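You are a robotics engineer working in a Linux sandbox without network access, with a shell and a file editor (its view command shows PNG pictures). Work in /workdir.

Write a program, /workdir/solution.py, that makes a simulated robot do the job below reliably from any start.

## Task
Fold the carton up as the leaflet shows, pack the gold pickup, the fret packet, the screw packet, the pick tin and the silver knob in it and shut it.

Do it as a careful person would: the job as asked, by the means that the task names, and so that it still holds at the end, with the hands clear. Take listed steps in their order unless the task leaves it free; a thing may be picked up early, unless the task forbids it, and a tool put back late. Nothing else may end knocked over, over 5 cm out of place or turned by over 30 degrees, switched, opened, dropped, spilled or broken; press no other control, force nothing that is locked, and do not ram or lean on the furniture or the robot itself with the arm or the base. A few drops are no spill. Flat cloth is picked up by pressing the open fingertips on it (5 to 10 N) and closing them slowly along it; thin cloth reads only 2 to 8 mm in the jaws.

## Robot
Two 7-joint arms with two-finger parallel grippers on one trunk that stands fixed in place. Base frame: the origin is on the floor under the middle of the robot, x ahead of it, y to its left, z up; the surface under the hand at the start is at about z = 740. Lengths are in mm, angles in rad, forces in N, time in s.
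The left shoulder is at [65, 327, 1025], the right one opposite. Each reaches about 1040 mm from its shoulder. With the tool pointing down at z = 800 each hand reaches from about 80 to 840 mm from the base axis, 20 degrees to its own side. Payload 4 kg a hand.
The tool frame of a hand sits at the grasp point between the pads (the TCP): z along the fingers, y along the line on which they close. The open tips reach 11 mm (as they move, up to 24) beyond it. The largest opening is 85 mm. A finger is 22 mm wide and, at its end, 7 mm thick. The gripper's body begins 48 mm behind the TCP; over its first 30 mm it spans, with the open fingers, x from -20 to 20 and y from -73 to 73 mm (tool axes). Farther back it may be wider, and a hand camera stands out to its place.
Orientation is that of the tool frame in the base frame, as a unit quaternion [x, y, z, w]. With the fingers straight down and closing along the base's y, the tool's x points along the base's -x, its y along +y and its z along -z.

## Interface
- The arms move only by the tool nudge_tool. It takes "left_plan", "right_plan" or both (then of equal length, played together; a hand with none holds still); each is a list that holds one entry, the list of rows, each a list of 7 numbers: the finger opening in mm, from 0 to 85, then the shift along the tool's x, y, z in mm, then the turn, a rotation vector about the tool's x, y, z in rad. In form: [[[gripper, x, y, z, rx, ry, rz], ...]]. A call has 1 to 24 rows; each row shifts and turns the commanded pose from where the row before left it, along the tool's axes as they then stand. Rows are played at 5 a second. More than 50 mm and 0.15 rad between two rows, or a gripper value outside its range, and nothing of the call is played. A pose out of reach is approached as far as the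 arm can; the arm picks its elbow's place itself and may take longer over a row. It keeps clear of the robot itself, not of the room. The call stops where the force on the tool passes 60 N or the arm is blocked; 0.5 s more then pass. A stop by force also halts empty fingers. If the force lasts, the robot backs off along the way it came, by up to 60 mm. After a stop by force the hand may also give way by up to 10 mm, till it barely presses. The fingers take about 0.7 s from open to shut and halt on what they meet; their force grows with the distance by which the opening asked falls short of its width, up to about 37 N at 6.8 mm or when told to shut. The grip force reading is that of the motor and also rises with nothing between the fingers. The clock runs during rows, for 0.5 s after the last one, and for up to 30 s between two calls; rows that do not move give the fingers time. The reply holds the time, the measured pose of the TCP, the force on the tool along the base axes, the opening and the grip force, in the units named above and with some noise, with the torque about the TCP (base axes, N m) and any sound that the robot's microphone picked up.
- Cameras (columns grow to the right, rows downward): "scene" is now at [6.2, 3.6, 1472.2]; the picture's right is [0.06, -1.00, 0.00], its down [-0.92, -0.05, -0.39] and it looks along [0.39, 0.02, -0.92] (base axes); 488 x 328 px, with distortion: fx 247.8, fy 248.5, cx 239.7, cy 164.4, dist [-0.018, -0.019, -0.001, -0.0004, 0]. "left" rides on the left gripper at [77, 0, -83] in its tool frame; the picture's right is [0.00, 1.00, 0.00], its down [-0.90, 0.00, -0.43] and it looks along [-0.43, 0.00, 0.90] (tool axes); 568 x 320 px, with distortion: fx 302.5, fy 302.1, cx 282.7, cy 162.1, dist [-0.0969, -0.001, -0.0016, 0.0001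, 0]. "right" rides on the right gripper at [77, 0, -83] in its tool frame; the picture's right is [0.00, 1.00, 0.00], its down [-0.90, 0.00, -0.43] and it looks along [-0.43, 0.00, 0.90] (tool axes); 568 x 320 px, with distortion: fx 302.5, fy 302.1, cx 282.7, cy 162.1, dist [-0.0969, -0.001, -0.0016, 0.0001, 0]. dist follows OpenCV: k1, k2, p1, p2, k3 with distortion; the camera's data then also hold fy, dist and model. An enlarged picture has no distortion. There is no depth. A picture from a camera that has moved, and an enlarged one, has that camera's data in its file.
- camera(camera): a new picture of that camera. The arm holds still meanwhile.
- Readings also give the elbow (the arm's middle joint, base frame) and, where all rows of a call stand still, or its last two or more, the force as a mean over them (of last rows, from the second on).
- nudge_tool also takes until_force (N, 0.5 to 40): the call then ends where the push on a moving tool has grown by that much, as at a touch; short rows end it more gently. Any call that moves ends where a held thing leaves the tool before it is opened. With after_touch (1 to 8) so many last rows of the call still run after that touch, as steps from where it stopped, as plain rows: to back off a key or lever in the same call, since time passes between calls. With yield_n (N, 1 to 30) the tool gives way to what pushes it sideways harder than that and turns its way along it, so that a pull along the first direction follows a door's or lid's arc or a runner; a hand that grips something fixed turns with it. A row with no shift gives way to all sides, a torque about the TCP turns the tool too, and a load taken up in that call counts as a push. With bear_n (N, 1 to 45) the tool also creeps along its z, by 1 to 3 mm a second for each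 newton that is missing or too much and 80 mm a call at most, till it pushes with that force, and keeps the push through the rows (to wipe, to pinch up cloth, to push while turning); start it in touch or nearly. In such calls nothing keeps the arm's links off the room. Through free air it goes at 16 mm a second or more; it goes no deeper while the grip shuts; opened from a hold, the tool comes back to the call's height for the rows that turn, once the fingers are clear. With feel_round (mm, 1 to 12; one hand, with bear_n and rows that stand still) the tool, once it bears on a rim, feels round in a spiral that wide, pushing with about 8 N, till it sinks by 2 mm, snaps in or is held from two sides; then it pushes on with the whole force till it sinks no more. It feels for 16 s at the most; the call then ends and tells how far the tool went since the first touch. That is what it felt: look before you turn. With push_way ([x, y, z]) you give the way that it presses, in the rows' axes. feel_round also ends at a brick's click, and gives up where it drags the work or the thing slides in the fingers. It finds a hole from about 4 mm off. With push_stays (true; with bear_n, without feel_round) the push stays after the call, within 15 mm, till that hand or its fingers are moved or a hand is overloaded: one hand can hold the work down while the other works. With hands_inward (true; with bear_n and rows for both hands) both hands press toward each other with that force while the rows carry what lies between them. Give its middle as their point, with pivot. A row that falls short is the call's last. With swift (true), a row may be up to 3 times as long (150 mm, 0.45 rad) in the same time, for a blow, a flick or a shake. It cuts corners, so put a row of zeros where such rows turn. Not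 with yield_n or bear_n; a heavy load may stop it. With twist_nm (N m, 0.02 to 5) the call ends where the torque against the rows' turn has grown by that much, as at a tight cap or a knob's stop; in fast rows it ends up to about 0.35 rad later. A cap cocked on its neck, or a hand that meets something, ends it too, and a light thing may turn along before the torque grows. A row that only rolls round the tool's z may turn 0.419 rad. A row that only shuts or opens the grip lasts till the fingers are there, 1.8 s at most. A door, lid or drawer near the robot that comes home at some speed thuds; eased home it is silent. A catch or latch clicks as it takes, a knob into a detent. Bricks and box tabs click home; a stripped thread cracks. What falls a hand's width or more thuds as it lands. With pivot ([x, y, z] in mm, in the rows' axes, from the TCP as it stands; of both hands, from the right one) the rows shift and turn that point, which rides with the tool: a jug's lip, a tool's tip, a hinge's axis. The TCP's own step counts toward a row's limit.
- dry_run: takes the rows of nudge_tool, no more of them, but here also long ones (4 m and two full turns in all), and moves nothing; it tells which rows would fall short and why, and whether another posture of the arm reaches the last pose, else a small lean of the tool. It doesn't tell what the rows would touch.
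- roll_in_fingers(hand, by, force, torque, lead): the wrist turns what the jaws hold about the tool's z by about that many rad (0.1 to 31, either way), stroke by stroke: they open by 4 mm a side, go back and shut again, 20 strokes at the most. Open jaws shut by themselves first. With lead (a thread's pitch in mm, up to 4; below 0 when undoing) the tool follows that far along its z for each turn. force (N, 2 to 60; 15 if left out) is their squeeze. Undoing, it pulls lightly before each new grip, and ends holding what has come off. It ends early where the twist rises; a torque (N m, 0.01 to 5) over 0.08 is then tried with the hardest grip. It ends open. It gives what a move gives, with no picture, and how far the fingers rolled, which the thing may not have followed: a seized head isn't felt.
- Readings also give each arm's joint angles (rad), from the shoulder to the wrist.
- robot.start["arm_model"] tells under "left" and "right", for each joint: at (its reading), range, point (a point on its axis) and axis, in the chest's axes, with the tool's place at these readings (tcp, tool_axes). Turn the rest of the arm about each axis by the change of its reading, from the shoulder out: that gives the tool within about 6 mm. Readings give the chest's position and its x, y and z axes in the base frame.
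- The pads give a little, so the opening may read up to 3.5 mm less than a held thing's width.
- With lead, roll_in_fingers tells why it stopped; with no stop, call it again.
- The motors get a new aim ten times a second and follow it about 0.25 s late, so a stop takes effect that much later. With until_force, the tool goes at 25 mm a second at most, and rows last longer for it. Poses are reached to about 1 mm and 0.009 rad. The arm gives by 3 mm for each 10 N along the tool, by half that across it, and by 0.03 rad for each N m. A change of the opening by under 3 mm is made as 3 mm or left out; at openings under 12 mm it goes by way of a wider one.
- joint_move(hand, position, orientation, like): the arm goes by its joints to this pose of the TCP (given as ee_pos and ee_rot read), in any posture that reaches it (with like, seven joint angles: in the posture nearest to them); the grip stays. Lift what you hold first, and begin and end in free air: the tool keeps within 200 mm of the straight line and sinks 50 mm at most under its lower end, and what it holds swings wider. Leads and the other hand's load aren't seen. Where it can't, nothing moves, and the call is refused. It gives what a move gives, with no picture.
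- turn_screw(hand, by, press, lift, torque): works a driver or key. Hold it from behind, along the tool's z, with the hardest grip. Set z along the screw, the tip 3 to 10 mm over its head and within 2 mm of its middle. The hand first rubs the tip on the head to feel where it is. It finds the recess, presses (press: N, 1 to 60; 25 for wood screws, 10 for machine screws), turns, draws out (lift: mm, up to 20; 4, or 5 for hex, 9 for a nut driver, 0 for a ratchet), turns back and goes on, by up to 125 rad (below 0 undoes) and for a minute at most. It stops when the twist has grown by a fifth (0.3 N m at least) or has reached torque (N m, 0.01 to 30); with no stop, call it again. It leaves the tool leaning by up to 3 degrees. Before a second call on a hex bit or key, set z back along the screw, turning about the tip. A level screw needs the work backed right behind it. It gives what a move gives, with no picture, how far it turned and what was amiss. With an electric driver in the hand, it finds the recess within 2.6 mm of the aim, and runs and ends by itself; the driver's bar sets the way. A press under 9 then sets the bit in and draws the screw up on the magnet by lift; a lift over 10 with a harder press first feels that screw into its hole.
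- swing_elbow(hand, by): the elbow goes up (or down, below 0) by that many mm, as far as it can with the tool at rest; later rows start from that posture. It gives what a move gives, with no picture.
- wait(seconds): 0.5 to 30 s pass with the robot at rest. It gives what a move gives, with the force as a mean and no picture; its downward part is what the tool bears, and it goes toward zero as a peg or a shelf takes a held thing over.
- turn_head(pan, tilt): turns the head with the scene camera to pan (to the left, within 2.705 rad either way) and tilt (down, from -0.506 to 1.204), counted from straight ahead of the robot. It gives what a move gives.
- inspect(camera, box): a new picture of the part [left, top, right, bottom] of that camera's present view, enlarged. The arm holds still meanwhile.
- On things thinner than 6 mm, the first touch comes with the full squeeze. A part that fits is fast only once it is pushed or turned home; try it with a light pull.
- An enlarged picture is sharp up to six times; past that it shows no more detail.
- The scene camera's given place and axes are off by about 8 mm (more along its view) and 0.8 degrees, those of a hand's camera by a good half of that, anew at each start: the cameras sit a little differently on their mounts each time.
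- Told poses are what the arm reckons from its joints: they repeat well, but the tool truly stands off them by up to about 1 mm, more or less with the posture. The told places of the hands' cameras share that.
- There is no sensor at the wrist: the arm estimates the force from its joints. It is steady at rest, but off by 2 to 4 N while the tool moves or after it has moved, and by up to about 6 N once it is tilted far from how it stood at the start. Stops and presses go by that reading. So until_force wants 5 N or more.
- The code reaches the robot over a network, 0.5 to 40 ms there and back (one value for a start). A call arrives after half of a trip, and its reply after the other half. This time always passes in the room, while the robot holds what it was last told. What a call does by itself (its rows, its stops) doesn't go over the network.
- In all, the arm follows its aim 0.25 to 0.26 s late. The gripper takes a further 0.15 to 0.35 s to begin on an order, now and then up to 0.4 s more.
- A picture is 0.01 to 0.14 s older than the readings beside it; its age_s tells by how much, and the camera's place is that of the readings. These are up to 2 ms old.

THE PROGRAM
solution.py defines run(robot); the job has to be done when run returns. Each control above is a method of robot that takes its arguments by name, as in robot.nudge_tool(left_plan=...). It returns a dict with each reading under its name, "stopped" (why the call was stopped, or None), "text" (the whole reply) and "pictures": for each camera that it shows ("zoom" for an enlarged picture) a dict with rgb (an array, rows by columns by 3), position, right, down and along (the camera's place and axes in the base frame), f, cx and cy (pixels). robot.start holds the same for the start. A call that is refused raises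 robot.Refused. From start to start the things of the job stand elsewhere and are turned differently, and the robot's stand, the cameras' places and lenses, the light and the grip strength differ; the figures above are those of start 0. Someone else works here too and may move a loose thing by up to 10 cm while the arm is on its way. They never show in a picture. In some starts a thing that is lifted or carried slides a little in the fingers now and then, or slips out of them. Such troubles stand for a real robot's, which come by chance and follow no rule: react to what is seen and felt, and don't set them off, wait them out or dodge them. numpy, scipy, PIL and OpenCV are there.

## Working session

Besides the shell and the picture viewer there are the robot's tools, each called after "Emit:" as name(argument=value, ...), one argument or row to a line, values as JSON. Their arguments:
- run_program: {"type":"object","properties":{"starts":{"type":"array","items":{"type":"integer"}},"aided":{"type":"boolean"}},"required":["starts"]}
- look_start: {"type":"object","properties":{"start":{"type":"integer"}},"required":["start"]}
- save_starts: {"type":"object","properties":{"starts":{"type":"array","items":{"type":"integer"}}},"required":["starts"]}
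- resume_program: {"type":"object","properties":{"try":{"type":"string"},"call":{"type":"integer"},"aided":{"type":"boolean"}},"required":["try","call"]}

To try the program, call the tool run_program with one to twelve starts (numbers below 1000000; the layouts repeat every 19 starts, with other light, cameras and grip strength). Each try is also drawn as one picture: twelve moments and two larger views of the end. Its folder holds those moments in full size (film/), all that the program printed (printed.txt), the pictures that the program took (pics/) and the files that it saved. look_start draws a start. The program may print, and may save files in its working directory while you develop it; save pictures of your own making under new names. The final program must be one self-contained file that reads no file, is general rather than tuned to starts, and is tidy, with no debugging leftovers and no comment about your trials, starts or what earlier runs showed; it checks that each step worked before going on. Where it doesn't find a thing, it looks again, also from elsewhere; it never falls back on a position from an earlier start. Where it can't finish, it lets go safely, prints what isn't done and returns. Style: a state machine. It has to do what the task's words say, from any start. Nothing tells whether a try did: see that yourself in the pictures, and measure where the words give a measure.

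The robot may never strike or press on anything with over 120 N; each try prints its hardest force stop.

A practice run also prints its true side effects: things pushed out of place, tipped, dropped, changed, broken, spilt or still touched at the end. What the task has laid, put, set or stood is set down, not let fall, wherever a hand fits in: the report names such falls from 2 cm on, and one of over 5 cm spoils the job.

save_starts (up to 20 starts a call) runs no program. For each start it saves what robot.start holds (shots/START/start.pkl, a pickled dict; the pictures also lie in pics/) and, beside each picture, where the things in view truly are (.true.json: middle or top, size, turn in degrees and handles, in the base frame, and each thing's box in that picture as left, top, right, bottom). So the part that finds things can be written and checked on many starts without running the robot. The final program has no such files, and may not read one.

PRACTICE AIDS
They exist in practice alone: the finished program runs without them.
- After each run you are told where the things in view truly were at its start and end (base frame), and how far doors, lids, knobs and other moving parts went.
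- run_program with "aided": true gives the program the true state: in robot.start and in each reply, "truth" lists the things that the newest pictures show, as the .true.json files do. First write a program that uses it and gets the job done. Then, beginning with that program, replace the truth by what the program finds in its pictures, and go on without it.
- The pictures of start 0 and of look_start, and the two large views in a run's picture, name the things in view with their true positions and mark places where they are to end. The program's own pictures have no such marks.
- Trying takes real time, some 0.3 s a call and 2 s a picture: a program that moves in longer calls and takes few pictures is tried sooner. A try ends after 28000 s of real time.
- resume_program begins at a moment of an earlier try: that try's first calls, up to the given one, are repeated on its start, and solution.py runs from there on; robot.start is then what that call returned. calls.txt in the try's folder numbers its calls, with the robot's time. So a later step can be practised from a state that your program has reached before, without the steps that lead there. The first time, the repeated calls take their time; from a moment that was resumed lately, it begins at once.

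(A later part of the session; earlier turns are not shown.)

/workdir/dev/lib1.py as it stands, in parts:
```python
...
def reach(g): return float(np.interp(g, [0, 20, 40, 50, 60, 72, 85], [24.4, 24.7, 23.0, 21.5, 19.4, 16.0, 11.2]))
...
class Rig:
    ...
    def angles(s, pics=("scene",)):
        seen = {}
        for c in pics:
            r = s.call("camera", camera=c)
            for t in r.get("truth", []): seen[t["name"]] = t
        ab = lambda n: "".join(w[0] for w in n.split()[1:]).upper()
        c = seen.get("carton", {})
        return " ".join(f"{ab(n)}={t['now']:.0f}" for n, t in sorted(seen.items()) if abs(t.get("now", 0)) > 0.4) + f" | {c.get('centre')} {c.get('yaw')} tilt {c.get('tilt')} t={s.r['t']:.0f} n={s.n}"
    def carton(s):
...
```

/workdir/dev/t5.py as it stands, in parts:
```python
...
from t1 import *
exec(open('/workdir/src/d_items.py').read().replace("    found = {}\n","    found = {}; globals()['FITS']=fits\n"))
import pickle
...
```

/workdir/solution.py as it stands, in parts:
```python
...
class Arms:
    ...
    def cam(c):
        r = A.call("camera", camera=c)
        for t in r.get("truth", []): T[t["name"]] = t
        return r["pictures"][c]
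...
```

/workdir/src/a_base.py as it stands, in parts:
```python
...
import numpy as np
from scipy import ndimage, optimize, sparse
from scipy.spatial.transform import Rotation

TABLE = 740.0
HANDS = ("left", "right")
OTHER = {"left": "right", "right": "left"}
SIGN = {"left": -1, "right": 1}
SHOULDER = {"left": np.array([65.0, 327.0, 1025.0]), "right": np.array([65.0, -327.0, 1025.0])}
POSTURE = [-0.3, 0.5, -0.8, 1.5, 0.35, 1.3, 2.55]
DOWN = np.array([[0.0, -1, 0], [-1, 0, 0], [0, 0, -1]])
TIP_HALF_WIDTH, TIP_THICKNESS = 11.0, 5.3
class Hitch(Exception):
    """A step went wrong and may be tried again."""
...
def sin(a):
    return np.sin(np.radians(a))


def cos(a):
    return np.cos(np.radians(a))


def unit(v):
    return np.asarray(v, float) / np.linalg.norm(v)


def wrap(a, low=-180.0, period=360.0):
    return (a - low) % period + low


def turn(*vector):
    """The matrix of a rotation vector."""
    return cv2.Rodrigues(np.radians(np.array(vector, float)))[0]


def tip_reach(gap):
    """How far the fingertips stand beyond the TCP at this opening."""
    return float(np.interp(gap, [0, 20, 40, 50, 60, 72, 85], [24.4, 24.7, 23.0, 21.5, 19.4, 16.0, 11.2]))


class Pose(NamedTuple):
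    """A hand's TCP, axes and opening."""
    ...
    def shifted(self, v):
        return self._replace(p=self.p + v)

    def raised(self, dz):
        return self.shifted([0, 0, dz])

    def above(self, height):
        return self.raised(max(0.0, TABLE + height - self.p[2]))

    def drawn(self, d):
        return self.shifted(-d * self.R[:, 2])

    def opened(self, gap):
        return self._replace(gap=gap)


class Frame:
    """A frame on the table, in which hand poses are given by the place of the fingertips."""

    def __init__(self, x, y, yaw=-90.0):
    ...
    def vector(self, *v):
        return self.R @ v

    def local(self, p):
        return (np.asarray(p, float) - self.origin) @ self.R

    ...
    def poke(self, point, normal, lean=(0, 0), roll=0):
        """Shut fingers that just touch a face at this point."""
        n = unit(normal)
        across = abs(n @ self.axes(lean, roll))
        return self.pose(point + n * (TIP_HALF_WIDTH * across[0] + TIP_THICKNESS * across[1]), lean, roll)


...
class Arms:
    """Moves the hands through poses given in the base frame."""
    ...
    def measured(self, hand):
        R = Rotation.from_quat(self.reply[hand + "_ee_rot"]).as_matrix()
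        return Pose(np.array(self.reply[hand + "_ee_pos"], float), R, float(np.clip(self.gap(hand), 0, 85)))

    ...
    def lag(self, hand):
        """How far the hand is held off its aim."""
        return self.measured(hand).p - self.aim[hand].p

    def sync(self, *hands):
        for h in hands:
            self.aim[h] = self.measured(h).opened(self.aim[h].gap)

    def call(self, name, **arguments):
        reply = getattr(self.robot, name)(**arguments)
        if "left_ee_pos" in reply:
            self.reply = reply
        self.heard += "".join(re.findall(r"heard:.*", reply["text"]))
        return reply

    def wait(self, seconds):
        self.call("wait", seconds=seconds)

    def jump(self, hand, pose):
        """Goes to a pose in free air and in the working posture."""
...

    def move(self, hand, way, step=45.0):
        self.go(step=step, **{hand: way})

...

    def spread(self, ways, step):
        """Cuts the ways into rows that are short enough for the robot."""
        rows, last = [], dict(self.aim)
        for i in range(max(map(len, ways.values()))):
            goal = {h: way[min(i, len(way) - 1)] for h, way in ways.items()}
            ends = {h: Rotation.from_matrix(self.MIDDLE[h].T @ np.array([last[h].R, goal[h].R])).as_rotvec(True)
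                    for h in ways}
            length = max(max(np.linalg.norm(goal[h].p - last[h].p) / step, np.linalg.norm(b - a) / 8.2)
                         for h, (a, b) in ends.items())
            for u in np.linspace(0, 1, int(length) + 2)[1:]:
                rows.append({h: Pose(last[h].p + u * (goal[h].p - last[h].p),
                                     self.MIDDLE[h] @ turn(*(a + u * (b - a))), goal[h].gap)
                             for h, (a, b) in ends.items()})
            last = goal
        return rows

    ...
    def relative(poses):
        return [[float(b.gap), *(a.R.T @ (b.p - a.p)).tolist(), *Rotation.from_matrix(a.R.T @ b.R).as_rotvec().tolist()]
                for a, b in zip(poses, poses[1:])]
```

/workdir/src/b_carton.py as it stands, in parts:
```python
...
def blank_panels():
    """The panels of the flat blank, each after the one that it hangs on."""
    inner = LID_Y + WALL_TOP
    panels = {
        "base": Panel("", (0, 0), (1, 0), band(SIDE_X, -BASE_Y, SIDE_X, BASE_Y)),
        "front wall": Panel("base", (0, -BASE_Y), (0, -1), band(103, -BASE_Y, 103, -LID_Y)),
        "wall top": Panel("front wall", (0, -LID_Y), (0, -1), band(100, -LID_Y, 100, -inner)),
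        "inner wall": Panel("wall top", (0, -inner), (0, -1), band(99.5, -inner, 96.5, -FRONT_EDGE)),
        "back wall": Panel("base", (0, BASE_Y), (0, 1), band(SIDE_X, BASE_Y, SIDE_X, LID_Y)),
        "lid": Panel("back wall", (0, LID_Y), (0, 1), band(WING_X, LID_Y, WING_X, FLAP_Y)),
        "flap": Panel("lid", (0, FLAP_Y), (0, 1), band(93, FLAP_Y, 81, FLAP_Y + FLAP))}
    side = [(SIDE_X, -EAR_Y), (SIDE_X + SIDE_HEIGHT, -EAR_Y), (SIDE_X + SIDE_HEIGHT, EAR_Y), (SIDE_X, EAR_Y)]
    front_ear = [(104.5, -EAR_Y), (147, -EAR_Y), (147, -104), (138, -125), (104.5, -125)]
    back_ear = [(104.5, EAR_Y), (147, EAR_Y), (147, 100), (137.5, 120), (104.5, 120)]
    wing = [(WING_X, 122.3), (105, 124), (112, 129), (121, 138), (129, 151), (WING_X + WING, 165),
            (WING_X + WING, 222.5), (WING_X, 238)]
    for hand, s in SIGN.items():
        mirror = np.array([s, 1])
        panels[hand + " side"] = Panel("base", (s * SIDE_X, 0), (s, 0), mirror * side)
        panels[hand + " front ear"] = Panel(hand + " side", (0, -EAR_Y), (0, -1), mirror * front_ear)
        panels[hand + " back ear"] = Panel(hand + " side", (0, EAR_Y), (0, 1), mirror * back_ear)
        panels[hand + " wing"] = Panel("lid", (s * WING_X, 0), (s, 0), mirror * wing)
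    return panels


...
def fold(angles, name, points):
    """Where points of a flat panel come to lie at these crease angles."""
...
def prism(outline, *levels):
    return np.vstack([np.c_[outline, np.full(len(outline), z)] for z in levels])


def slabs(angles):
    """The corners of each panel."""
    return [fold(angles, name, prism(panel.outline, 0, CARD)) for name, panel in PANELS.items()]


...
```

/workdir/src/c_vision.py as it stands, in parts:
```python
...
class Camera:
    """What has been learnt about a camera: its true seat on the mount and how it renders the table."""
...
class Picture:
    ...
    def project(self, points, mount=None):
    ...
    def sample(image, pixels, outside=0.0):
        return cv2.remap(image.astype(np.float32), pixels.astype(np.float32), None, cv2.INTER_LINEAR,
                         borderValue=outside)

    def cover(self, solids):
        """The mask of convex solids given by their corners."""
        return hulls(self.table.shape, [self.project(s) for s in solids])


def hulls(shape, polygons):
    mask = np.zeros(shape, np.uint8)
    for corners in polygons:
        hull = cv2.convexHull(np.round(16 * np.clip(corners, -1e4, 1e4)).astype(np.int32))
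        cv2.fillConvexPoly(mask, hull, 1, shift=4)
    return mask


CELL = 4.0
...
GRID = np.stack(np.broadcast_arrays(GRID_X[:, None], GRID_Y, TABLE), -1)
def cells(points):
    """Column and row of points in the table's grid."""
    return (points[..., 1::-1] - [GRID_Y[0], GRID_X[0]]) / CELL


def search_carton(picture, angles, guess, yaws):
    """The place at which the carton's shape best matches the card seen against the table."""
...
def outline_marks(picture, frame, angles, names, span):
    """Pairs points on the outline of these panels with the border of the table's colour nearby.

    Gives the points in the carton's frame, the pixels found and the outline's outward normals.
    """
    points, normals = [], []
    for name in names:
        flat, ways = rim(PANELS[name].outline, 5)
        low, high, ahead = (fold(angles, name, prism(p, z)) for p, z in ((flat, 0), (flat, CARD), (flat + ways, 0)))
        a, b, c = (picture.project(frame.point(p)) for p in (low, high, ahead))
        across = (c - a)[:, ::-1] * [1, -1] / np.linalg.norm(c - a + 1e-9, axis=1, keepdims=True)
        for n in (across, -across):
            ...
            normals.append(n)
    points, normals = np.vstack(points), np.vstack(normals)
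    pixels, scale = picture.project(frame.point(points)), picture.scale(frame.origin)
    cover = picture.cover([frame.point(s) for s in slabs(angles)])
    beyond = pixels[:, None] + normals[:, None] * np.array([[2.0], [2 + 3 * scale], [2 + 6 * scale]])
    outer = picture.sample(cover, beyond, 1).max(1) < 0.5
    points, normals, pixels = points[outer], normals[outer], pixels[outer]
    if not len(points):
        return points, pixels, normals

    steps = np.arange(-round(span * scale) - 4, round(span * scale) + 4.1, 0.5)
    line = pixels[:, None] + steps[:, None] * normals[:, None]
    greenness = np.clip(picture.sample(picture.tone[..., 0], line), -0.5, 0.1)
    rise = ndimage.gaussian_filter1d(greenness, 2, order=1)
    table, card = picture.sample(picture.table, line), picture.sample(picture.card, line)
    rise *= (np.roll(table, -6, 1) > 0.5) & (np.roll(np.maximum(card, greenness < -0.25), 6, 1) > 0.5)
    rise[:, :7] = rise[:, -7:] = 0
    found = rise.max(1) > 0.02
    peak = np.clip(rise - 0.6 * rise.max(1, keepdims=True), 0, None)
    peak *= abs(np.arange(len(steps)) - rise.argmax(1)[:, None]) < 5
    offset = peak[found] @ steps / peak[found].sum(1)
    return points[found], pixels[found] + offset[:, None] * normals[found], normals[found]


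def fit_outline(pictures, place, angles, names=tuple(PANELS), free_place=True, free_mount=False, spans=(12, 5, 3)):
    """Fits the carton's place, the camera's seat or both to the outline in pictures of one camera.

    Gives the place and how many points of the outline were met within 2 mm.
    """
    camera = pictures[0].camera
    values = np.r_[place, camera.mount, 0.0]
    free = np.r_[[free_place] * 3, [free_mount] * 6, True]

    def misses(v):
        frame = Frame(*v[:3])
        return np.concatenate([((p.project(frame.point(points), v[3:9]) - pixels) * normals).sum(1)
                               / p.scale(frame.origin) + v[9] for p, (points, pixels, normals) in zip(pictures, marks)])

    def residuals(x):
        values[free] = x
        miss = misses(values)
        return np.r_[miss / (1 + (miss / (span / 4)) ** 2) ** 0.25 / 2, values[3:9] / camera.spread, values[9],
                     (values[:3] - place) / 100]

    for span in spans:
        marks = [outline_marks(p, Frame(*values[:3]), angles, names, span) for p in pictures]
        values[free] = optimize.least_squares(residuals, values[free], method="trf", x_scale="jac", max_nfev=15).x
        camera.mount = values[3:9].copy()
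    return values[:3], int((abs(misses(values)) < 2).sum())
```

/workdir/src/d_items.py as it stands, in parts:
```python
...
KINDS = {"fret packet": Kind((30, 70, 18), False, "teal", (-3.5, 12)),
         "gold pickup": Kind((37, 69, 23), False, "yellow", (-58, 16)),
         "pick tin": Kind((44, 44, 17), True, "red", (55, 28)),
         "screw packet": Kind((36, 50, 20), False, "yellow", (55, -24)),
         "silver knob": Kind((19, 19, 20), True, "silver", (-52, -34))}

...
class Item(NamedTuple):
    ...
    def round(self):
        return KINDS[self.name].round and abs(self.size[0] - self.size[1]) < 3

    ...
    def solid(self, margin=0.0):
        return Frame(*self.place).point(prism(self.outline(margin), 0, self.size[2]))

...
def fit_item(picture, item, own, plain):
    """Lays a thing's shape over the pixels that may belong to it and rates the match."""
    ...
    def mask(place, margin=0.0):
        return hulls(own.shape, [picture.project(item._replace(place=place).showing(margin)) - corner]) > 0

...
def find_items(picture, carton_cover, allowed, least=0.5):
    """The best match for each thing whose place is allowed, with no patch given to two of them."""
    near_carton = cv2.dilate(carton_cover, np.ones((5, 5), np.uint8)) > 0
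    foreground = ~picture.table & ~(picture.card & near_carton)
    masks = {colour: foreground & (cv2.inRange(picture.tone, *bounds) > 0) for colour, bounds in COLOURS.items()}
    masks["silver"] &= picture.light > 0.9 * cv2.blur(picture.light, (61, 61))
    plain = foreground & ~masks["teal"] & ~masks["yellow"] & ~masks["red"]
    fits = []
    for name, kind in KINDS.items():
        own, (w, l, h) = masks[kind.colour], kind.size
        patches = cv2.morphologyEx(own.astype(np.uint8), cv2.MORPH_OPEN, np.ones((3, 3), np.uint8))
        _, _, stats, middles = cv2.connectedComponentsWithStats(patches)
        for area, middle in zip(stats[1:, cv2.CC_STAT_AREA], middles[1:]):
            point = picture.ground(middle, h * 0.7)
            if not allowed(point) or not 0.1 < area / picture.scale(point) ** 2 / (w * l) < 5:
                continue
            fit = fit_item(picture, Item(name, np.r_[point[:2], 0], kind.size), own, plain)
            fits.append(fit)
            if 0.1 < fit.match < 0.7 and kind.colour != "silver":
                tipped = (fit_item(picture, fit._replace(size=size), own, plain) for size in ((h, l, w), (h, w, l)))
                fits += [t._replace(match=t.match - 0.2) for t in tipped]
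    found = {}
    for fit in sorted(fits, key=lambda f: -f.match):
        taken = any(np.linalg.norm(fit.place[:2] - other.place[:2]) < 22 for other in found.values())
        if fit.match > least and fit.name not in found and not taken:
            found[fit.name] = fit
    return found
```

```bash
cd /workdir; python - <<'E'
s=open('/workdir/src/a_base.py').read()
a=s.index("    def move(self, hand, way, step=45.0):"); b=s.index("    def spread(self")
s=s[:a]+'''    def move(self, hand, way, **options):
        return self.go({hand: way}, **options)

    def go(self, ways, step=45.0, carrying=False, **options):
        """Plays a list of poses for each hand that moves; the shorter list rests at its end.

        Tells whether a touch that was asked for ended the move.
        """
        rows = self.spread(ways, step)
        while rows:
            count = len(rows) % 24 or 24
            plans = {h + "_plan": [self.relative([self.aim[h]] + [row[h] for row in rows[:count]])] for h in rows[0]}
            reply = self.call("nudge_tool", **plans, **options)
            stopped = reply["stopped"]
            number = re.search(r"row (\\d+)", stopped or "")
            count = min(count, max(1, int(number[1]))) if number else count
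            self.aim.update(rows[count - 1])
            wanted, rows = dict(self.aim), rows[count:]
            short = [h for h in HANDS if h + " hand out of reach" in reply["text"]]
            self.sync(*(HANDS if stopped else short))
            if stopped and "as was asked" in stopped:
                return True
            if stopped and (carrying or "left the tool" not in stopped):
                raise Hitch(stopped.split(";")[0])
            if stopped or (short and rows):
                rows = self.spread({h: [row.get(h, wanted[h]) for row in rows] or [wanted[h]] for h in HANDS}, step)
        return False

'''+s[b:]
s=s.replace("from scipy import ndimage, optimize, sparse\n","from scipy import ndimage, optimize, sparse, spatial\n")
s=s.replace('''    def opened(self, gap):
        return self._replace(gap=gap)
''','''    def opened(self, gap):
        return self._replace(gap=gap)

    def stretch(self, hand):
        """The distance from the shoulder to the wrist."""
        return float(np.linalg.norm(self.drawn(WRIST).p - SHOULDER[hand]))
''').replace("POSTURE = ","WRIST, LEAST_STRETCH, MOST_STRETCH = 309.0, 265.0, 715.0\nPOSTURE = ")
open('/workdir/src/a_base.py','w').write(s)
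s=open('/workdir/src/c_vision.py').read()
s=s.replace("Gives the points in the carton's frame, the pixels found and the outline's outward normals.","Gives the points in the carton's frame, the pixels found, the outward normals and the number sought.")
s=s.replace("        return points, pixels, normals\n","        return points, pixels, normals, 0\n").replace("normals[found], normals[found]\n","normals[found], normals[found], len(found)\n")
s=s.replace("for p, (points, pixels, normals) in zip","for p, (points, pixels, normals, _) in zip")
s=s.replace("Gives the place and how many points of the outline were met within 2 mm.","Gives the place and the share of the outline that was met within 2 mm.")
s=s.replace("return values[:3], int((abs(misses(values)) < 2).sum())","return values[:3], (abs(misses(values)) < 2).sum() / max(20, sum(m[3] for m in marks))")
s+='''
class Eyes:
    def __init__(self, arms):
        self.arms, self.whole = arms, None
        self.cameras = {"scene": Camera([6.0, 0.7]), "left": Camera([4.0, 0.4]), "right": Camera([4.0, 0.4])}

    def shoot(self, name):
        return Picture(self.arms.call("camera", camera=name)["pictures"][name], self.cameras[name])

    def turn_head(self, pan, tilt):
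        self.arms.call("turn_head", pan=pan, tilt=tilt)
        self.whole = self.shoot("scene")

    def view(self, points, tiles=1):
        """An enlarged scene picture round these points, put together from tiles by tiles parts."""
        limit = np.array(self.whole.table.shape[::-1])
        pixels = np.clip(self.whole.project(points), 0, limit)
        size = limit * np.clip(np.ptp(pixels, axis=0) / limit, 0.2, 1).max()
        corner = np.clip((pixels.min(0) + pixels.max(0) - size) / 2, 0, limit - size)
        parts = []
        for index in np.ndindex(tiles, tiles):
            box = np.r_[corner + size * index / tiles - 3, corner + size * np.add(index, 1) / tiles + 3]
            box = np.clip(box, 0, np.r_[limit, limit]).astype(int).tolist()
            parts.append(self.arms.call("inspect", camera="scene", box=box)["pictures"]["zoom"])
        return Picture(self.stitch(parts), self.cameras["scene"])

    @staticmethod
    def stitch(parts):
        f = parts[0]["f"]
        starts = np.array([[-p["cx"], -p["cy"]] for p in parts]) * [[f / p["f"]] for p in parts]
        ends = starts + [np.array(p["rgb"].shape[1::-1]) * f / p["f"] for p in parts]
        low = starts.min(0)
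        canvas = np.zeros((*(ends.max(0) - low).astype(int)[::-1], 3), np.uint8)
        for part, start in zip(parts, starts):
            cv2.warpAffine(np.asarray(part["rgb"], np.uint8), np.c_[np.eye(2) * f / part["f"], start - low],
                           canvas.shape[1::-1], canvas, borderMode=cv2.BORDER_TRANSPARENT)
        return {**parts[0], "rgb": canvas, "cx": -low[0], "cy": -low[1]}

'''
open('/workdir/src/c_vision.py','w').write(s)
s=open('/workdir/src/d_items.py').read()
s=s.replace('''                tipped = (fit_item(picture, fit._replace(size=size), own, plain) for size in ((h, l, w), (h, w, l)))
                fits += [t._replace(match=t.match - 0.2) for t in tipped]
''','''                tipped = fit_item(picture, fit._replace(size=(h, l, w)), own, plain)
                fits.append(tipped._replace(match=tipped.match - 0.15))
''')
open('/workdir/src/d_items.py','w').write(s)
E
cat > src/e_plan.py <<'E'

# ---------------------------------------------------------------- planning

def distance_to(mask):
    return ndimage.distance_transform_edt(mask == 0) * CELL if mask.any() else np.full(mask.shape, 1e3)


def footprint(solids):
    return hulls(GRID.shape[:2], [cells(s) for s in solids])


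def lookup(field, points):
    column, row = np.moveaxis(np.round(cells(points)).astype(int), -1, 0)
    return field[np.clip(row, 0, field.shape[0] - 1), np.clip(column, 0, field.shape[1] - 1)]


def placed(places, points):
    """Flat points of the carton at each of many places."""
    c, s = cos(places[..., 2:]), sin(places[..., 2:])
    x, y = np.transpose(points)
    return np.stack([places[..., :1] + c * x - s * y, places[..., 1:2] + s * x + c * y], -1)


class TableMap:
    """Distances to the table's edge, to the things that must stay put and to the things to pack."""

    def __init__(self, picture, frame, angles, items):
        self.frame, self.items = frame, items
        self.solids = [frame.point(s) for s in slabs(angles)]
        pixels = picture.project(GRID)
        table = picture.sample(picture.table, pixels) > 0.5
        known = picture.sample(picture.cover(self.solids + [item.solid() for item in items.values()]), pixels) > 0
        top = hulls(table.shape, [np.argwhere(self.large(ndimage.binary_opening(table), 150))[:, ::-1]])
        self.edge = distance_to(1 - top) - distance_to(top)
        fixed = ndimage.binary_opening((self.edge > 10) & ~table & (distance_to(known) > 9), np.ones((2, 2)))
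        self.low, self.tall = distance_to(fixed), distance_to(self.large(fixed, 900))
        self.to_item = {name: distance_to(footprint([item.solid()])) for name, item in items.items()}
        self.walls = np.vstack([frame.point(fold(angles, name, prism(rim(panel.outline, 5)[0], MID)))
                                for name, panel in PANELS.items()])

    @staticmethod
    def large(mask, least):
        labels = ndimage.label(mask)[0]
        return mask & (np.bincount(labels.ravel()) >= least)[labels]

    def room(self, pose, apart_from):
        """The least gap between a hand and anything but the named thing."""
        half, tip = pose.gap / 2, tip_reach(pose.gap)
        balls = np.array([(x, s * (half + y), tip + z, r) for s in (1, -1) for x, y, z, r in FINGER_BALLS] + HAND_BALLS)
        middles, radii = balls[:, :3] @ pose.R.T + pose.p, balls[:, 3]
        height = middles[:, 2] - radii - TABLE
        near = np.min([lookup(field, middles) for name, field in self.to_item.items() if name != apart_from]
                      + [lookup(self.low, middles)], 0)
        gaps = np.minimum(np.maximum(near - radii, height - 26), lookup(self.tall, middles) - radii)
        walls = spatial.distance.cdist(middles, self.walls[self.walls[:, 2] > TABLE + 6])
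        return min(gaps.min(), (walls.min(1, initial=1e3) - radii).min(), height[-len(HAND_BALLS):].min())


# The hand as balls: x, y, z and radius in the tool's axes, those of a finger counted from its pad's end.
FINGER_BALLS = [(-5, 5, -7, 7), (5, 5, -7, 7), (0, 6, -25, 11), (0, 16, -50, 17)]
HAND_BALLS = [(0, 55, -62, 20), (0, -55, -62, 20), (0, 0, -90, 42), (0, 0, -140, 48), (0, 0, -200, 48),
              (0, 0, -260, 48), (80, 0, -100, 24), (55, 30, -153, 28), (55, -30, -153, 28), (-45, 0, -104, 22)]


class Site(NamedTuple):
    """What a stage of the work asks of the carton's place. Points are in the carton's frame."""
    ideal: tuple
    least: tuple
    most: tuple
    clear: list
    headroom: list
    carried: list


def strip(a, b):
    return list(np.linspace(a, b, int(np.linalg.norm(np.subtract(b, a)) / 15) + 2))


BLANK_SITE = Site((465, 165, -90), (445, 20, -102), (530, 260, -78),
                  clear=strip((-180, -110), (-180, 110)) + strip((180, -110), (180, 110)) + strip((0, -195), (40, -195)),
                  headroom=strip((-200, 190), (200, 190)),
                  carried=[(5, -180), (35, -180), (-162, 0), (-162, 30), (162, 0), (162, 30), (-95, -90), (95, -90),
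                           (-110, 230), (110, 230)])
BOX_SITE = Site((400, 180, -90), (370, 40, -102), (420, 270, -78),
                clear=strip((-160, 100), (-160, 220)) + strip((160, 100), (160, 220)) + strip((-60, 305), (0, 305)),
                headroom=strip((-90, 340), (70, 340)) + strip((-240, 230), (240, 230)),
                carried=[(-100, -68), (100, -68), (-148, 182), (-148, 208), (148, 182), (148, 208), (-30, 297)])


class Route:
    """The best place for a stage of the work and a clear way there for the carton."""

    def __init__(self, table, site, goal=None):
        self.table, self.site, start = table, site, table.frame.place
        shape = footprint(table.solids)
        border = max(cv2.findContours(shape, cv2.RETR_EXTERNAL, cv2.CHAIN_APPROX_NONE)[0], key=len)[::4, 0]
        self.border = table.frame.local(GRID[border[:, 1], border[:, 0]])[:, :2]
        self.to_items = np.min([*table.to_item.values(), np.full(shape.shape, 1e3)], 0)
        steps = np.array([10.0, 10.0, 4.0])
        origin = start if goal is None else goal
        ranges = [o + d * np.arange(np.floor((min(a, s) - o) / d) - 3, np.ceil((max(b, s) - o) / d) + 4)
                  for a, b, s, o, d in zip(site.least, site.most, start, origin, steps)]
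        nodes = np.stack(np.meshgrid(*ranges, indexing="ij"), -1)
        index = np.arange(nodes[..., 0].size).reshape(nodes.shape[:3])
        nodes = nodes.reshape(-1, 3)
        a = np.concatenate([np.delete(index, -1, k).ravel() for k in range(3)])
        b = np.concatenate([np.delete(index, 0, k).ravel() for k in range(3)])
        toll = 1 + self.risk(nodes)
        graph = sparse.csr_matrix(((toll[a] + toll[b]) / 2, (a, b)), shape=(len(nodes),) * 2)
        first = np.linalg.norm((nodes - start) / steps, axis=1).argmin()
        cost, before = sparse.csgraph.dijkstra(graph, False, first, return_predecessors=True)
        if goal is None:
            ends = np.flatnonzero(((nodes >= site.least) & (nodes <= site.most)).all(1))
            way = [ends[np.argmin(0.05 * cost[ends] + self.unfitness(nodes[ends]))]]
        else:
            way = [np.linalg.norm(nodes - goal, axis=1).argmin()]
        while way[-1] != first:
            way.append(before[way[-1]])
        self.way, self.goal = nodes[way[::-1]], nodes[way[0]]

    def risk(self, places):
        border = placed(places, self.border)
        fixed, loose, edge = (lookup(f, border).min(-1) for f in (self.table.low, self.to_items, self.table.edge))
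        return np.maximum(0, 22 - fixed) ** 2 + 0.5 * np.maximum(0, 18 - loose) + 0.3 * np.maximum(0, -40 - edge)

    def unfitness(self, places):
        table, site = self.table, self.site
        clear = placed(places, np.vstack([self.border, site.clear]))
        lacks = [18 - lookup(table.low, clear), 12 - lookup(table.tall, placed(places, site.headroom)),
                 12 - lookup(table.edge, placed(places, site.carried))]
        crowding = sum(np.clip(20 - lookup(field, clear).min(-1), 0, 10) for field in table.to_item.values())
        return ((((places - site.ideal) / [20, 45, 6]) ** 2).sum(-1) + 0.4 * crowding
                + sum(0.15 * np.maximum(0, lack.max(-1)) ** 2 for lack in lacks))

    def leg(self, longest):
        """The farthest place on the way that a straight move of this length reaches as safely."""
        start, risks = self.table.frame.place, self.risk(self.way)
        for i in range(len(self.way) - 1, 0, -1):
            if self.risk(np.linspace(start, self.way[i], 15)).max() <= risks[:i + 1].max() + 2:
                break
        else:
            i = min(1, len(self.way) - 1)
        move = self.way[i] - start
        return start + move * min(1, longest / max(travel(move), 1))

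    def swept(self):
        """The cells that the carton and the hands will need."""
        last = np.vstack([self.border, self.site.clear])
        return footprint([*placed(self.way, self.border), placed(self.goal, last)])

    def in_the_way(self):
        """The things that the carton would come nearer to than is safe."""
        last = placed(self.goal, np.vstack([self.border, self.site.clear]))
        inside = footprint([self.table.frame.point(prism(self.border, 0))])
        names = []
        for name, field in self.table.to_item.items():
            gaps = lookup(field, placed(self.way, self.border)).min(-1)
            on_card = lookup(inside, self.table.items[name].place) and gaps[0] > 14
            if on_card or lookup(field, last).min() < 10 or gaps.min() < min(6, gaps[0] - 3):
                names.append(name)
        return names


def travel(move):
    """The length of a move of the carton, its turn included."""
    return float(np.hypot(*move[:2]) + 1.6 * abs(move[2]))


class Grasp(NamedTuple):
    """A way to take a thing: the direction in which the jaws close, the lean and the openings."""
    item: Item
    yaw: float
    lean: tuple
    width: float
    gap: float

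    @property
    def upright(self):
        return self.lean == (0, 0) and self.width == self.item.size[0]

    def pose(self, place=None, yaw=None, floor=0.0):
        frame = Frame(*(self.item.place if place is None else place)[:2], self.yaw if yaw is None else yaw)
        z = floor + 4.5 + TIP_HALF_WIDTH * abs(sin(self.lean[1])) + (self.width / 2 + 5) * abs(sin(self.lean[0]))
        return frame.pose([0, z * np.tan(np.radians(self.lean[1])) - 10 * sin(self.lean[1]), z], self.lean,
                          gap=self.width).opened(self.gap)


def in_reach(pose):
    return LEAST_STRETCH < pose.stretch("right") < MOST_STRETCH and np.hypot(*pose.drawn(WRIST).p[:2]) > 215


def best_grasp(table, item):
    """The cost and the grasp by which the right hand takes a thing most safely."""
    if item.round:
        ways = [(yaw, item.size[0]) for yaw in range(-90, -290, -15)]
    else:
        ways = [(wrap(item.place[2] + 90 * k, -290), item.size[k % 2]) for k in range(4)]
    options = []
    for yaw, width in ways:
        for lean in ((side, pitch) for side in (0, -8, 8) for pitch in range(-50, 51, 5)):
            effort = (abs(lean[1]) + 3 * abs(lean[0]) + 30 * (lean != (0, 0)) + 45 * (width != item.size[0])
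                      + abs(yaw + 110) / 60)
            options += [(effort + 10 * (spare < 20), Grasp(item, yaw, lean, width, min(85, width + spare)))
                        for spare in (26, 12) if yaw <= -80]
    best = (np.inf, None)
    for effort, grasp in sorted(options, key=lambda option: option[0]):
        if effort >= best[0]:
            break
        pose = grasp.pose()
        if in_reach(pose) and in_reach(pose.raised(80)):
            room = min(table.room(pose.raised(dz), item.name) for dz in (0, 40, 80))
            best = min(best, (effort + max(0, 8 - room) ** 2, grasp), key=lambda option: option[0])
    return best


def free_spot(table, grasp, needed):
    """The nearest place with room round it, off the needed cells, from which a thing is easy to take."""
    others = [field for name, field in table.to_item.items() if name != grasp.item.name]
    room = np.min([table.low, table.tall - 60, table.edge + 15, distance_to(needed), *others], 0)
    room -= grasp.item.size[1] / 2
    upright = np.linalg.norm(GRID[..., :2] - SHOULDER["right"][:2], axis=-1)
    cost = (np.linalg.norm(GRID[..., :2] - grasp.item.place[:2], axis=-1) + 0.5 * np.maximum(0, 45 - room) ** 2
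            + 20 * np.maximum(0, upright - 660))[::3, ::3]
    for point in GRID[::3, ::3].reshape(-1, 3)[np.argsort(cost, None)[:400]]:
        pose = grasp.pose(point)
        if in_reach(pose) and in_reach(pose.raised(80)) and lookup(room, point) > 10 \
                and table.room(pose, grasp.item.name) > 5:
            return point
    raise Hitch(f"there is no free place for the {grasp.item.name}")

E
cat > src/f_moves.py <<'E'

# ---------------------------------------------------------------- the hands' ways round the carton

class Edge(NamedTuple):
    """How a flat panel is taken up by its edge, and where the other hand pins the card meanwhile."""
    hand: str
    hinge: tuple
    width: float
    roll: float
    leans: tuple
    pin: tuple
    pin_lean: tuple


EDGES = {"inner wall": Edge("right", (20, -119.5), FRONT_EDGE - 119.5, -90, (20, 20), (-3, 45), (-3, 30)),
         "flap": Edge("left", (-30, FLAP_Y), FLAP, 90, (14, 14), (30, 150), (18, -20)),
         **{h + " side": Edge(h, (s * SIDE_X, 15), SIDE_HEIGHT, 0, (18, 30), (s * 4, -18), (-s * 25, -6))
            for h, s in SIGN.items()},
         **{h + " wing": Edge(h, (s * WING_X, 195), WING, 0, (18, 30), (-s * 5, 165), (-s * 25, -6))
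            for h, s in SIGN.items()}}


def pad_at(frame, name, distance, z, lean=6.5, gap=36):
    """The outer finger's pad at this distance beyond a panel's crease."""
    edge, out = EDGES[name], np.array(PANELS[name].outward)
    return frame.pose([*(edge.hinge + distance * out), z], lean * out, edge.roll, gap, out)


def load_way(frame, name, press):
    """The pad comes down beside the cut edge and presses against it."""
    w = EDGES[name].width
    return [pad_at(frame, name, w + d, z)
            for d, z in ((6, 30), (6, 5), (6, -1.5), (6, -1.5), (1, -1.5), (-2, -1.5), (-press, -1.5), (-press, -1.5))]


def flick_way(frame, name, press):
    """The pad swings the edge up by friction, far enough to leave the crease bent."""
    w = EDGES[name].width
    r = w - press
    return ([pad_at(frame, name, r * cos(a), (r + 4) * sin(a)) for a in (17, 36, 56)]
            + [pad_at(frame, name, r * cos(56), w + 12, 10)])


def under_way(frame, name):
    """The pad goes round the raised edge and in under it."""
    w, lean = EDGES[name].width, EDGES[name].leans[0]
    return [pad_at(frame, name, d, z, lean) for d, z in ((w + 11, w + 12), (w + 11, 4), (w - 10, 4))]


def arc_way(frame, name, angles):
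    """The pad follows the panel's outer face through these crease angles."""
    r = EDGES[name].width - 10
    return [pad_at(frame, name, r * cos(a) + MID * sin(a), MID + r * sin(a) - MID * cos(a),
                   np.interp(a, [40, 100], EDGES[name].leans)) for a in angles]


def ear_way(frame, sx, sy, angles):
    """Shut fingers swing an ear of a standing side inward."""
    way = []
    for a in angles:
        along, normal = np.array([-sx * sin(a), sy * cos(a)]), np.array([sx * cos(a), sy * sin(a)])
        tip = [sx * SIDE_X, sy * EAR_Y] + 44 * along + normal * (MID + abs(normal) @ [12, TIP_HALF_WIDTH])
        way.append(frame.pose([*tip, 12], (0, sy * np.interp(a, [0, 90], [0, 10]))))
    return way


def face_point(angles, name, y):
    """A point on the middle line of a panel's outer face, and that face's normal."""
    point, beyond = fold(angles, name, np.array([[0, y, 0], [0, y, -1.0]]))
    return point, beyond - point


def inner_wall_point(wall, top, r):
    return face_point({"front wall": wall, "wall top": top, "inner wall": top}, "inner wall", -LID_Y - WALL_TOP - r)


def front_way(frame):
    """The front finger's pad stands the front wall up by the inner wall."""
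    return [frame.pose(inner_wall_point(wall, top, 32)[0] + [20, 0, 0], (0, -lean), -90, 40, (0, -1))
            for wall, top, lean in ((10, 5, 20), (20, 10, 20), (30, 14, 20), (42, 19, 20), (54, 23, 22), (66, 28, 26),
                                    (78, 33, 30), (88, 38, 30), (88, 45, 30))]


def roll_way(frame):
    """The back finger rolls the inner wall over while the front finger keeps the front wall upright."""
    def at(y, z, lean, gap):
        return frame.pose([20, y, z], (0, -lean), -90, gap, (0, 1))

    way = [at(-145, 115, 15, 50), at(-145, 62, 20, 50)]
    for wall, top, lean in ((46, 18, 25), (58, 23, 25), (70, 28, 25), (80, 32, 25), (90, 37, 25), (90, 45, 22),
                            (90, 52, 18), (90, 60, 12), (90, 68, 6), (90, 75, 0), (90, 81, 0)):
        point, normal = inner_wall_point(wall, top, 32 if top < 50 else 35)
        _, y, z = point + normal * TIP_THICKNESS * max(0, -normal @ [0, cos(lean), sin(lean)])
        way += [at(y, z, lean, min(50, (y + 71) / cos(lean)) if top > 35 else 50)] * 2
    return way


def over_front(frame, x, z, gap):
    """The jaws astride the doubled front wall."""
    return frame.pose([x, -BASE_Y + WALL_TOP / 2, z], roll=-90, gap=gap)


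def with_back_wall(frame, pose, angle):
    """A pose over the flat lid, carried along as the back wall rises."""
    hinge, R = frame.point([0, BASE_Y, MID]), frame.R @ turn(angle, 0, 0) @ frame.R.T
    return Pose(hinge + R @ (pose.p - hinge), R @ pose.R, pose.gap)


def behind_lid(frame, x, angles, lean, roll):
    """Shut fingers behind the lid's far end as lid and back wall swing up as one."""
    way = []
    for a in angles:
        y, z = [BASE_Y, MID] + 174 * np.array([cos(a), sin(a)]) - 20 * np.array([sin(lean), cos(lean)])
        way.append(frame.poke(np.array([x, y, max(z, 3)]), [0, cos(lean), -sin(lean)], (0, lean), roll))
    return way


def on_lid(frame, x, back, lid, lean, roll):
    """Shut fingers on the lid's outer face."""
    point, normal = face_point({"back wall": back, "lid": lid}, "lid", LID_Y + 106)
    return frame.poke(point + [x, 0, 0], normal, (0, lean), roll)


def on_flap(frame, lid, flap, off=0.0, shift=0.0):
    """The rear edge of the shut fingertips on the flap's outer face."""
    point, normal = face_point({"back wall": 90, "lid": lid, "flap": flap}, "flap", FLAP_Y + 27)
    return rear_edge(frame, *(point + off * normal + [0, shift, 0])[1:])


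def rear_edge(frame, y, z):
    return frame.pose([0, y - TIP_HALF_WIDTH * cos(10), z - TIP_HALF_WIDTH * sin(10)], (0, -10))


def astride_lid(frame, lid, back=0.0):
    """One fingertip backs the back wall while the other holds the lid down."""
    rear = np.array([0, BASE_Y + MID + back, 35.0])
    point, normal = face_point({"back wall": 90, "lid": lid}, "lid", LID_Y)
    lean = 90 - lid + np.degrees(np.arcsin((point - rear) @ normal / 70))
    return frame.pose(rear, (0, lean), 90, 70, (0, 1))

E
cat > src/g_job.py <<'E'

# ---------------------------------------------------------------- the job

SIDES = [h + " side" for h in HANDS]
FRONT_EARS = [h + " front ear" for h in HANDS]
BACK_EARS = [h + " back ear" for h in HANDS]
WINGS = [h + " wing" for h in HANDS]
FRONT = ["front wall", "wall top", "inner wall"]
LOCKED = {**dict.fromkeys(SIDES, 89.0), **dict.fromkeys(FRONT_EARS, 90.0), **dict(zip(FRONT, (90.0, 80.0, 100.0)))}
TABLE_CORNERS = np.array([[x, y, TABLE] for x in (190, 1000) for y in (-540, 540)])


class GiveUp(Exception):
    """The job can't be finished."""


class Job:
    """The state machine. A state looks, does one thing that is still due and names the next state."""

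    def __init__(self, robot):
        self.arms = Arms(robot)
        self.eyes = Eyes(self.arms)
        self.frame, self.goal, self.table = None, None, None
        self.angles, self.springy, self.packed, self.mistaken = {}, set(), {}, []
        self.tries, self.clamping = {}, None

    def run(self):
        state = self.survey
        try:
            while state:
                try:
                    state = state()
                except (Hitch, self.arms.robot.Refused) as hitch:
                    print(f"{state.__name__}: {hitch}")
                    self.attempt("recovering in " + state.__name__, 8)
                    self.withdraw()
        except GiveUp as reason:
            names = [s.__name__ for s in self.stages()]
            print(f"Gave up: {reason}. Not done: {', '.join(names[names.index(state.__name__):])}.")
        self.withdraw()

    def stages(self):
        return [self.survey, self.place_blank, self.calibrate, self.fold_sides, self.fold_ears, self.raise_front,
                self.lock_front, self.place_box, self.crease_lid, self.raise_lid, self.pack, self.shut]

    def attempt(self, what, limit):
        """Counts the tries at something, from 0."""
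        self.tries[what] = self.tries.get(what, -1) + 1
        if self.tries[what] >= limit:
            raise GiveUp(f"{what} failed {limit} times")
        return self.tries[what]

    # -- getting out of the way and looking

    def withdraw(self):
        """Lets go and lifts both hands clear."""
        for _ in range(3):
            try:
                if self.clamping:
                    pose = self.arms.aim[self.clamping]
                    self.arms.move(self.clamping, [pose.opened(min(85, self.arms.gap(self.clamping) + 14))] * 4)
                    self.clamping = None
                self.arms.go({h: [pose.drawn(40), pose.drawn(40).above(200)] for h, pose in self.arms.aim.items()
                              if pose.p[2] < TABLE + 200} or {"left": [self.arms.aim["left"]]})
                return
            except (Hitch, self.arms.robot.Refused):
                continue

    @staticmethod
    def far_pose(hand):
        return Frame(300, -450 * SIGN[hand]).pose([0, 0, 300])

    def near_pose(self, hand):
        x, y, _ = self.frame.place
        return Frame(min(x, 450), y + 230 if hand == "left" else min(y - 260, -70)).pose([0, 0, 190])

    def park(self, far=False):
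        """Takes the hands out of the scene camera's view of the carton, or of the whole table."""
        ways = {}
        for hand, pose in self.arms.aim.items():
            goal = self.far_pose(hand) if far else self.near_pose(hand)
            if np.linalg.norm(pose.p - goal.p) > 20:
                clear = pose.above(215 if self.angles.get("back wall") else 125)
                ways[hand] = [clear, clear.shifted([0, -SIGN[hand] * 70, 20]), goal]
        if ways:
            self.arms.go(ways)
        self.arms.sync(*(h for h in HANDS if np.linalg.norm(self.arms.lag(h)) > 4))

    def steady_panels(self):
        """The panels that lie flat or are locked, so that their outline tells the carton's place."""
        steady = []
        for name, panel in PANELS.items():
            if name not in self.springy and (not panel.parent or panel.parent in steady):
                steady.append(name)
        return steady

    def solids(self):
        return [self.frame.point(s) for s in slabs(self.angles)]

    def carton_view(self):
        corners = np.vstack(self.solids())
        return self.eyes.view(np.vstack([corners + [d, d, 0] for d in (-30, 30)]))

    def locate(self):
        """Finds the carton, near its last place or else anywhere, and gives the picture."""
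        for retry in range(4):
            if retry or self.frame is None:
                self.park(far=True)
                self.eyes.turn_head((0.0, 0.0, 0.15, -0.15)[retry], 0.98)
                guess = self.frame.place if self.frame else np.array([450.0, 150.0, -90.0])
                swing = 40 if self.angles else 180
                place = search_carton(self.eyes.whole, self.angles, guess, guess[2] + np.arange(-swing, swing, 5.0))[0]
                self.frame = Frame(*place)
            picture = self.carton_view()
            place, share = fit_outline([picture], self.frame.place, self.angles, self.steady_panels())
            if share > 0.5:
                self.frame = Frame(*place)
                return picture
        raise GiveUp("the carton can't be found")

    def look(self, *names):
        """Finds the carton again and measures these creases."""
        self.park()
        picture = self.locate()
        for name in names:
            if name in self.springy:
                self.angles[name] = self.measure(picture, name)

    def measure(self, picture, name):
        return measure_crease(picture, self.frame, self.angles, name)

    def in_box(self, point):
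        x, y, _ = self.frame.local([*point[:2], TABLE])
        return self.angles.get("front wall") == LOCKED["front wall"] and abs(x) < SIDE_X and abs(y) < BASE_Y

    def sight(self, picture, allowed, least=0.55):
        def may_lie(point):
            return allowed(point) and all(np.linalg.norm(point[:2] - p) > 25 for p in self.mistaken)

        return find_items(picture, picture.cover(self.solids()), may_lie, least)

    def map_table(self):
        """Finds the carton, the things to pack that are still on the table and whatever else is there."""
        self.park(far=True)
        self.locate()
        picture = self.eyes.view(TABLE_CORNERS, 2)
        edge = TableMap(picture, self.frame, self.angles, {}).edge
        items = self.sight(picture, lambda p: lookup(edge, p) > -10 and not self.in_box(p))
        self.table = TableMap(picture, self.frame, self.angles, items)

    # -- handling the card

    def pin(self, hand, point, lean, depth, first):
        """One hand presses the card to the table while the other comes to hover over its first pose."""
        def wide(h, pose):
            inward = max(0.0, 120 - SIGN[h] * self.frame.local(pose.p)[0])
            return pose.above(125).shifted(self.frame.vector(SIGN[h] * inward, 0, 0))

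        down = [self.frame.poke(np.array([*point, CARD + z]), [0, 0, 1], lean) for z in (75, 12, -depth, -depth)]
        self.arms.go({hand: [wide(hand, down[0])] + down, OTHER[hand]: [wide(OTHER[hand], first), first.above(100)]})
        if self.arms.lag(hand)[2] > depth + 8:
            raise Hitch("the pinning finger stands on something")

    def take_up(self, name, press):
        """Pins the card and brings a finger under a panel, flicking its edge up first if it lies flat."""
        edge, frame = EDGES[name], self.frame
        holder, load, under = OTHER[edge.hand], load_way(frame, name, press), under_way(frame, name)
        flat = self.angles.get(name, 0) < 25
        self.pin(holder, edge.pin, edge.pin_lean, 16, load[0] if flat else under[0])
        self.springy.add(name)
        if flat:
            pinned = self.arms.aim[holder]
            braced = pinned.shifted(frame.vector(*PANELS[name].outward, 0) * 6)
            self.arms.go({edge.hand: load, holder: [pinned] * 5 + [braced]})
            self.arms.move(edge.hand, flick_way(frame, name, press))
            self.arms.go({edge.hand: under, holder: [pinned]})
        else:
            self.arms.move(edge.hand, under)

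    def crease(self, name, end, seconds):
        """Folds a panel well past where it is to stay, since card springs back."""
        retry = self.attempt("creasing the " + name, 6)
        hand = EDGES[name].hand
        self.take_up(name, (10, 12, 8)[retry % 3])
        self.arms.move(hand, arc_way(self.frame, name, [*np.linspace(20, end, int(end / 15)), end, end]))
        if seconds:
            self.arms.wait(seconds)
        back = arc_way(self.frame, name, np.linspace(end, 0.5 * end - 5, 5)[1:])
        away = back[-1].shifted(self.frame.vector(*PANELS[name].outward, 0) * 14)
        self.arms.move(hand, back + [away, away.raised(60)])
        self.angles[name] = 0.55 * end

    def crease_ear(self, name, end, seconds):
        self.attempt("folding the " + name, 5)
        hand = name.split()[0]
        sx, sy = SIGN[hand], PANELS[name].outward[1]
        first = self.angles.get(name, 0) - 45
        way = ear_way(self.frame, sx, sy, [first, *np.linspace(first + 20, end, int((end - first) / 18)), end])
        self.pin(OTHER[hand], (-sx * 15, -sy * 22), (-sx * 18, -sy * 10), 9, way[0])
        self.springy.add(name)
        self.arms.move(hand, way)
        if seconds:
            self.arms.wait(seconds)
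        back = ear_way(self.frame, sx, sy, [end - 20, 110, 90, 70, 58])
        self.arms.move(hand, back + [back[-1].raised(70)])
        self.angles[name] = 0.53 * end

    def drag_blank(self, goal):
        """Two fingers draw the blank over the table. It lags behind them, so they go a little farther."""
        start = self.frame.place
        move = 1.2 * (goal - start)

        def finger(hand, u, z):
            frame = Frame(*(start[:2] + u * move[:2]), -90 + (u - 0.5) * move[2])
            return frame.pose([SIGN[hand] * 88, 0, z], (SIGN[hand] * 8, 0))

        slide = np.linspace(0, 1, int(travel(move) / 5) + 3)
        self.arms.go({h: [finger(h, 0, z) for z in (110, 60, 12, -3, -3)] + [finger(h, u, -3) for u in slide]
                      + [finger(h, 1, -3), finger(h, 1, 60)] for h in HANDS})
        self.frame = Frame(*goal)

    def pull_box(self, goal):
        """The right hand slides the box over the table by its front wall."""
        self.arms.move("right", [over_front(self.frame, 0, z, 40) for z in (130, 75, 75, 25)])
        self.clamping = "right"
        self.arms.move("right", [over_front(self.frame, 0, 25, 5)] * 4)
        if not 5.5 < self.arms.gap("right") < 16:
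            raise Hitch("the jaws missed the front wall")
        self.frame = Frame(*goal)
        self.arms.move("right", [over_front(self.frame, 0, 25, 5)] * 2, step=12)
        self.arms.move("right", [over_front(self.frame, 0, z, 40) for z in (25, 25, 25, 25, 100)])
        self.clamping = None

    def bring(self, site, mover, longest):
        """Does one step toward having the carton at a fit place, and tells whether it is there."""
        self.attempt("placing the carton", 30)
        self.map_table()
        route = Route(self.table, site, self.goal)
        self.goal = route.goal
        blocking = [self.table.items[name] for name in route.in_the_way()]
        if blocking:
            self.set_aside(self.choose(blocking), route.swept())
            return False
        miss = self.goal - self.frame.place
        if np.hypot(*miss[:2]) < 7 and abs(miss[2]) < 2.5:
            self.goal = None
            del self.tries["placing the carton"]
            return True
        mover(route.leg(longest))
        return False

    # -- handling the things to pack

    def choose(self, items):
        cost, grasp = min((best_grasp(self.table, item) for item in items), key=lambda option: option[0])
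        if cost > 300:
            raise Hitch("no way to grasp the " + " or the ".join(item.name for item in items))
        return grasp

    def pick(self, grasp):
        """Looks at a thing from close by, grips it and lifts it. Gives the grasp as it was made."""
        name, arms = grasp.item.name, self.arms
        self.attempt("taking the " + name, 10)
        hover = grasp.pose().raised(80).opened(85)
        arms.move("right", [hover.above(260), hover])
        picture = self.eyes.shoot("right")
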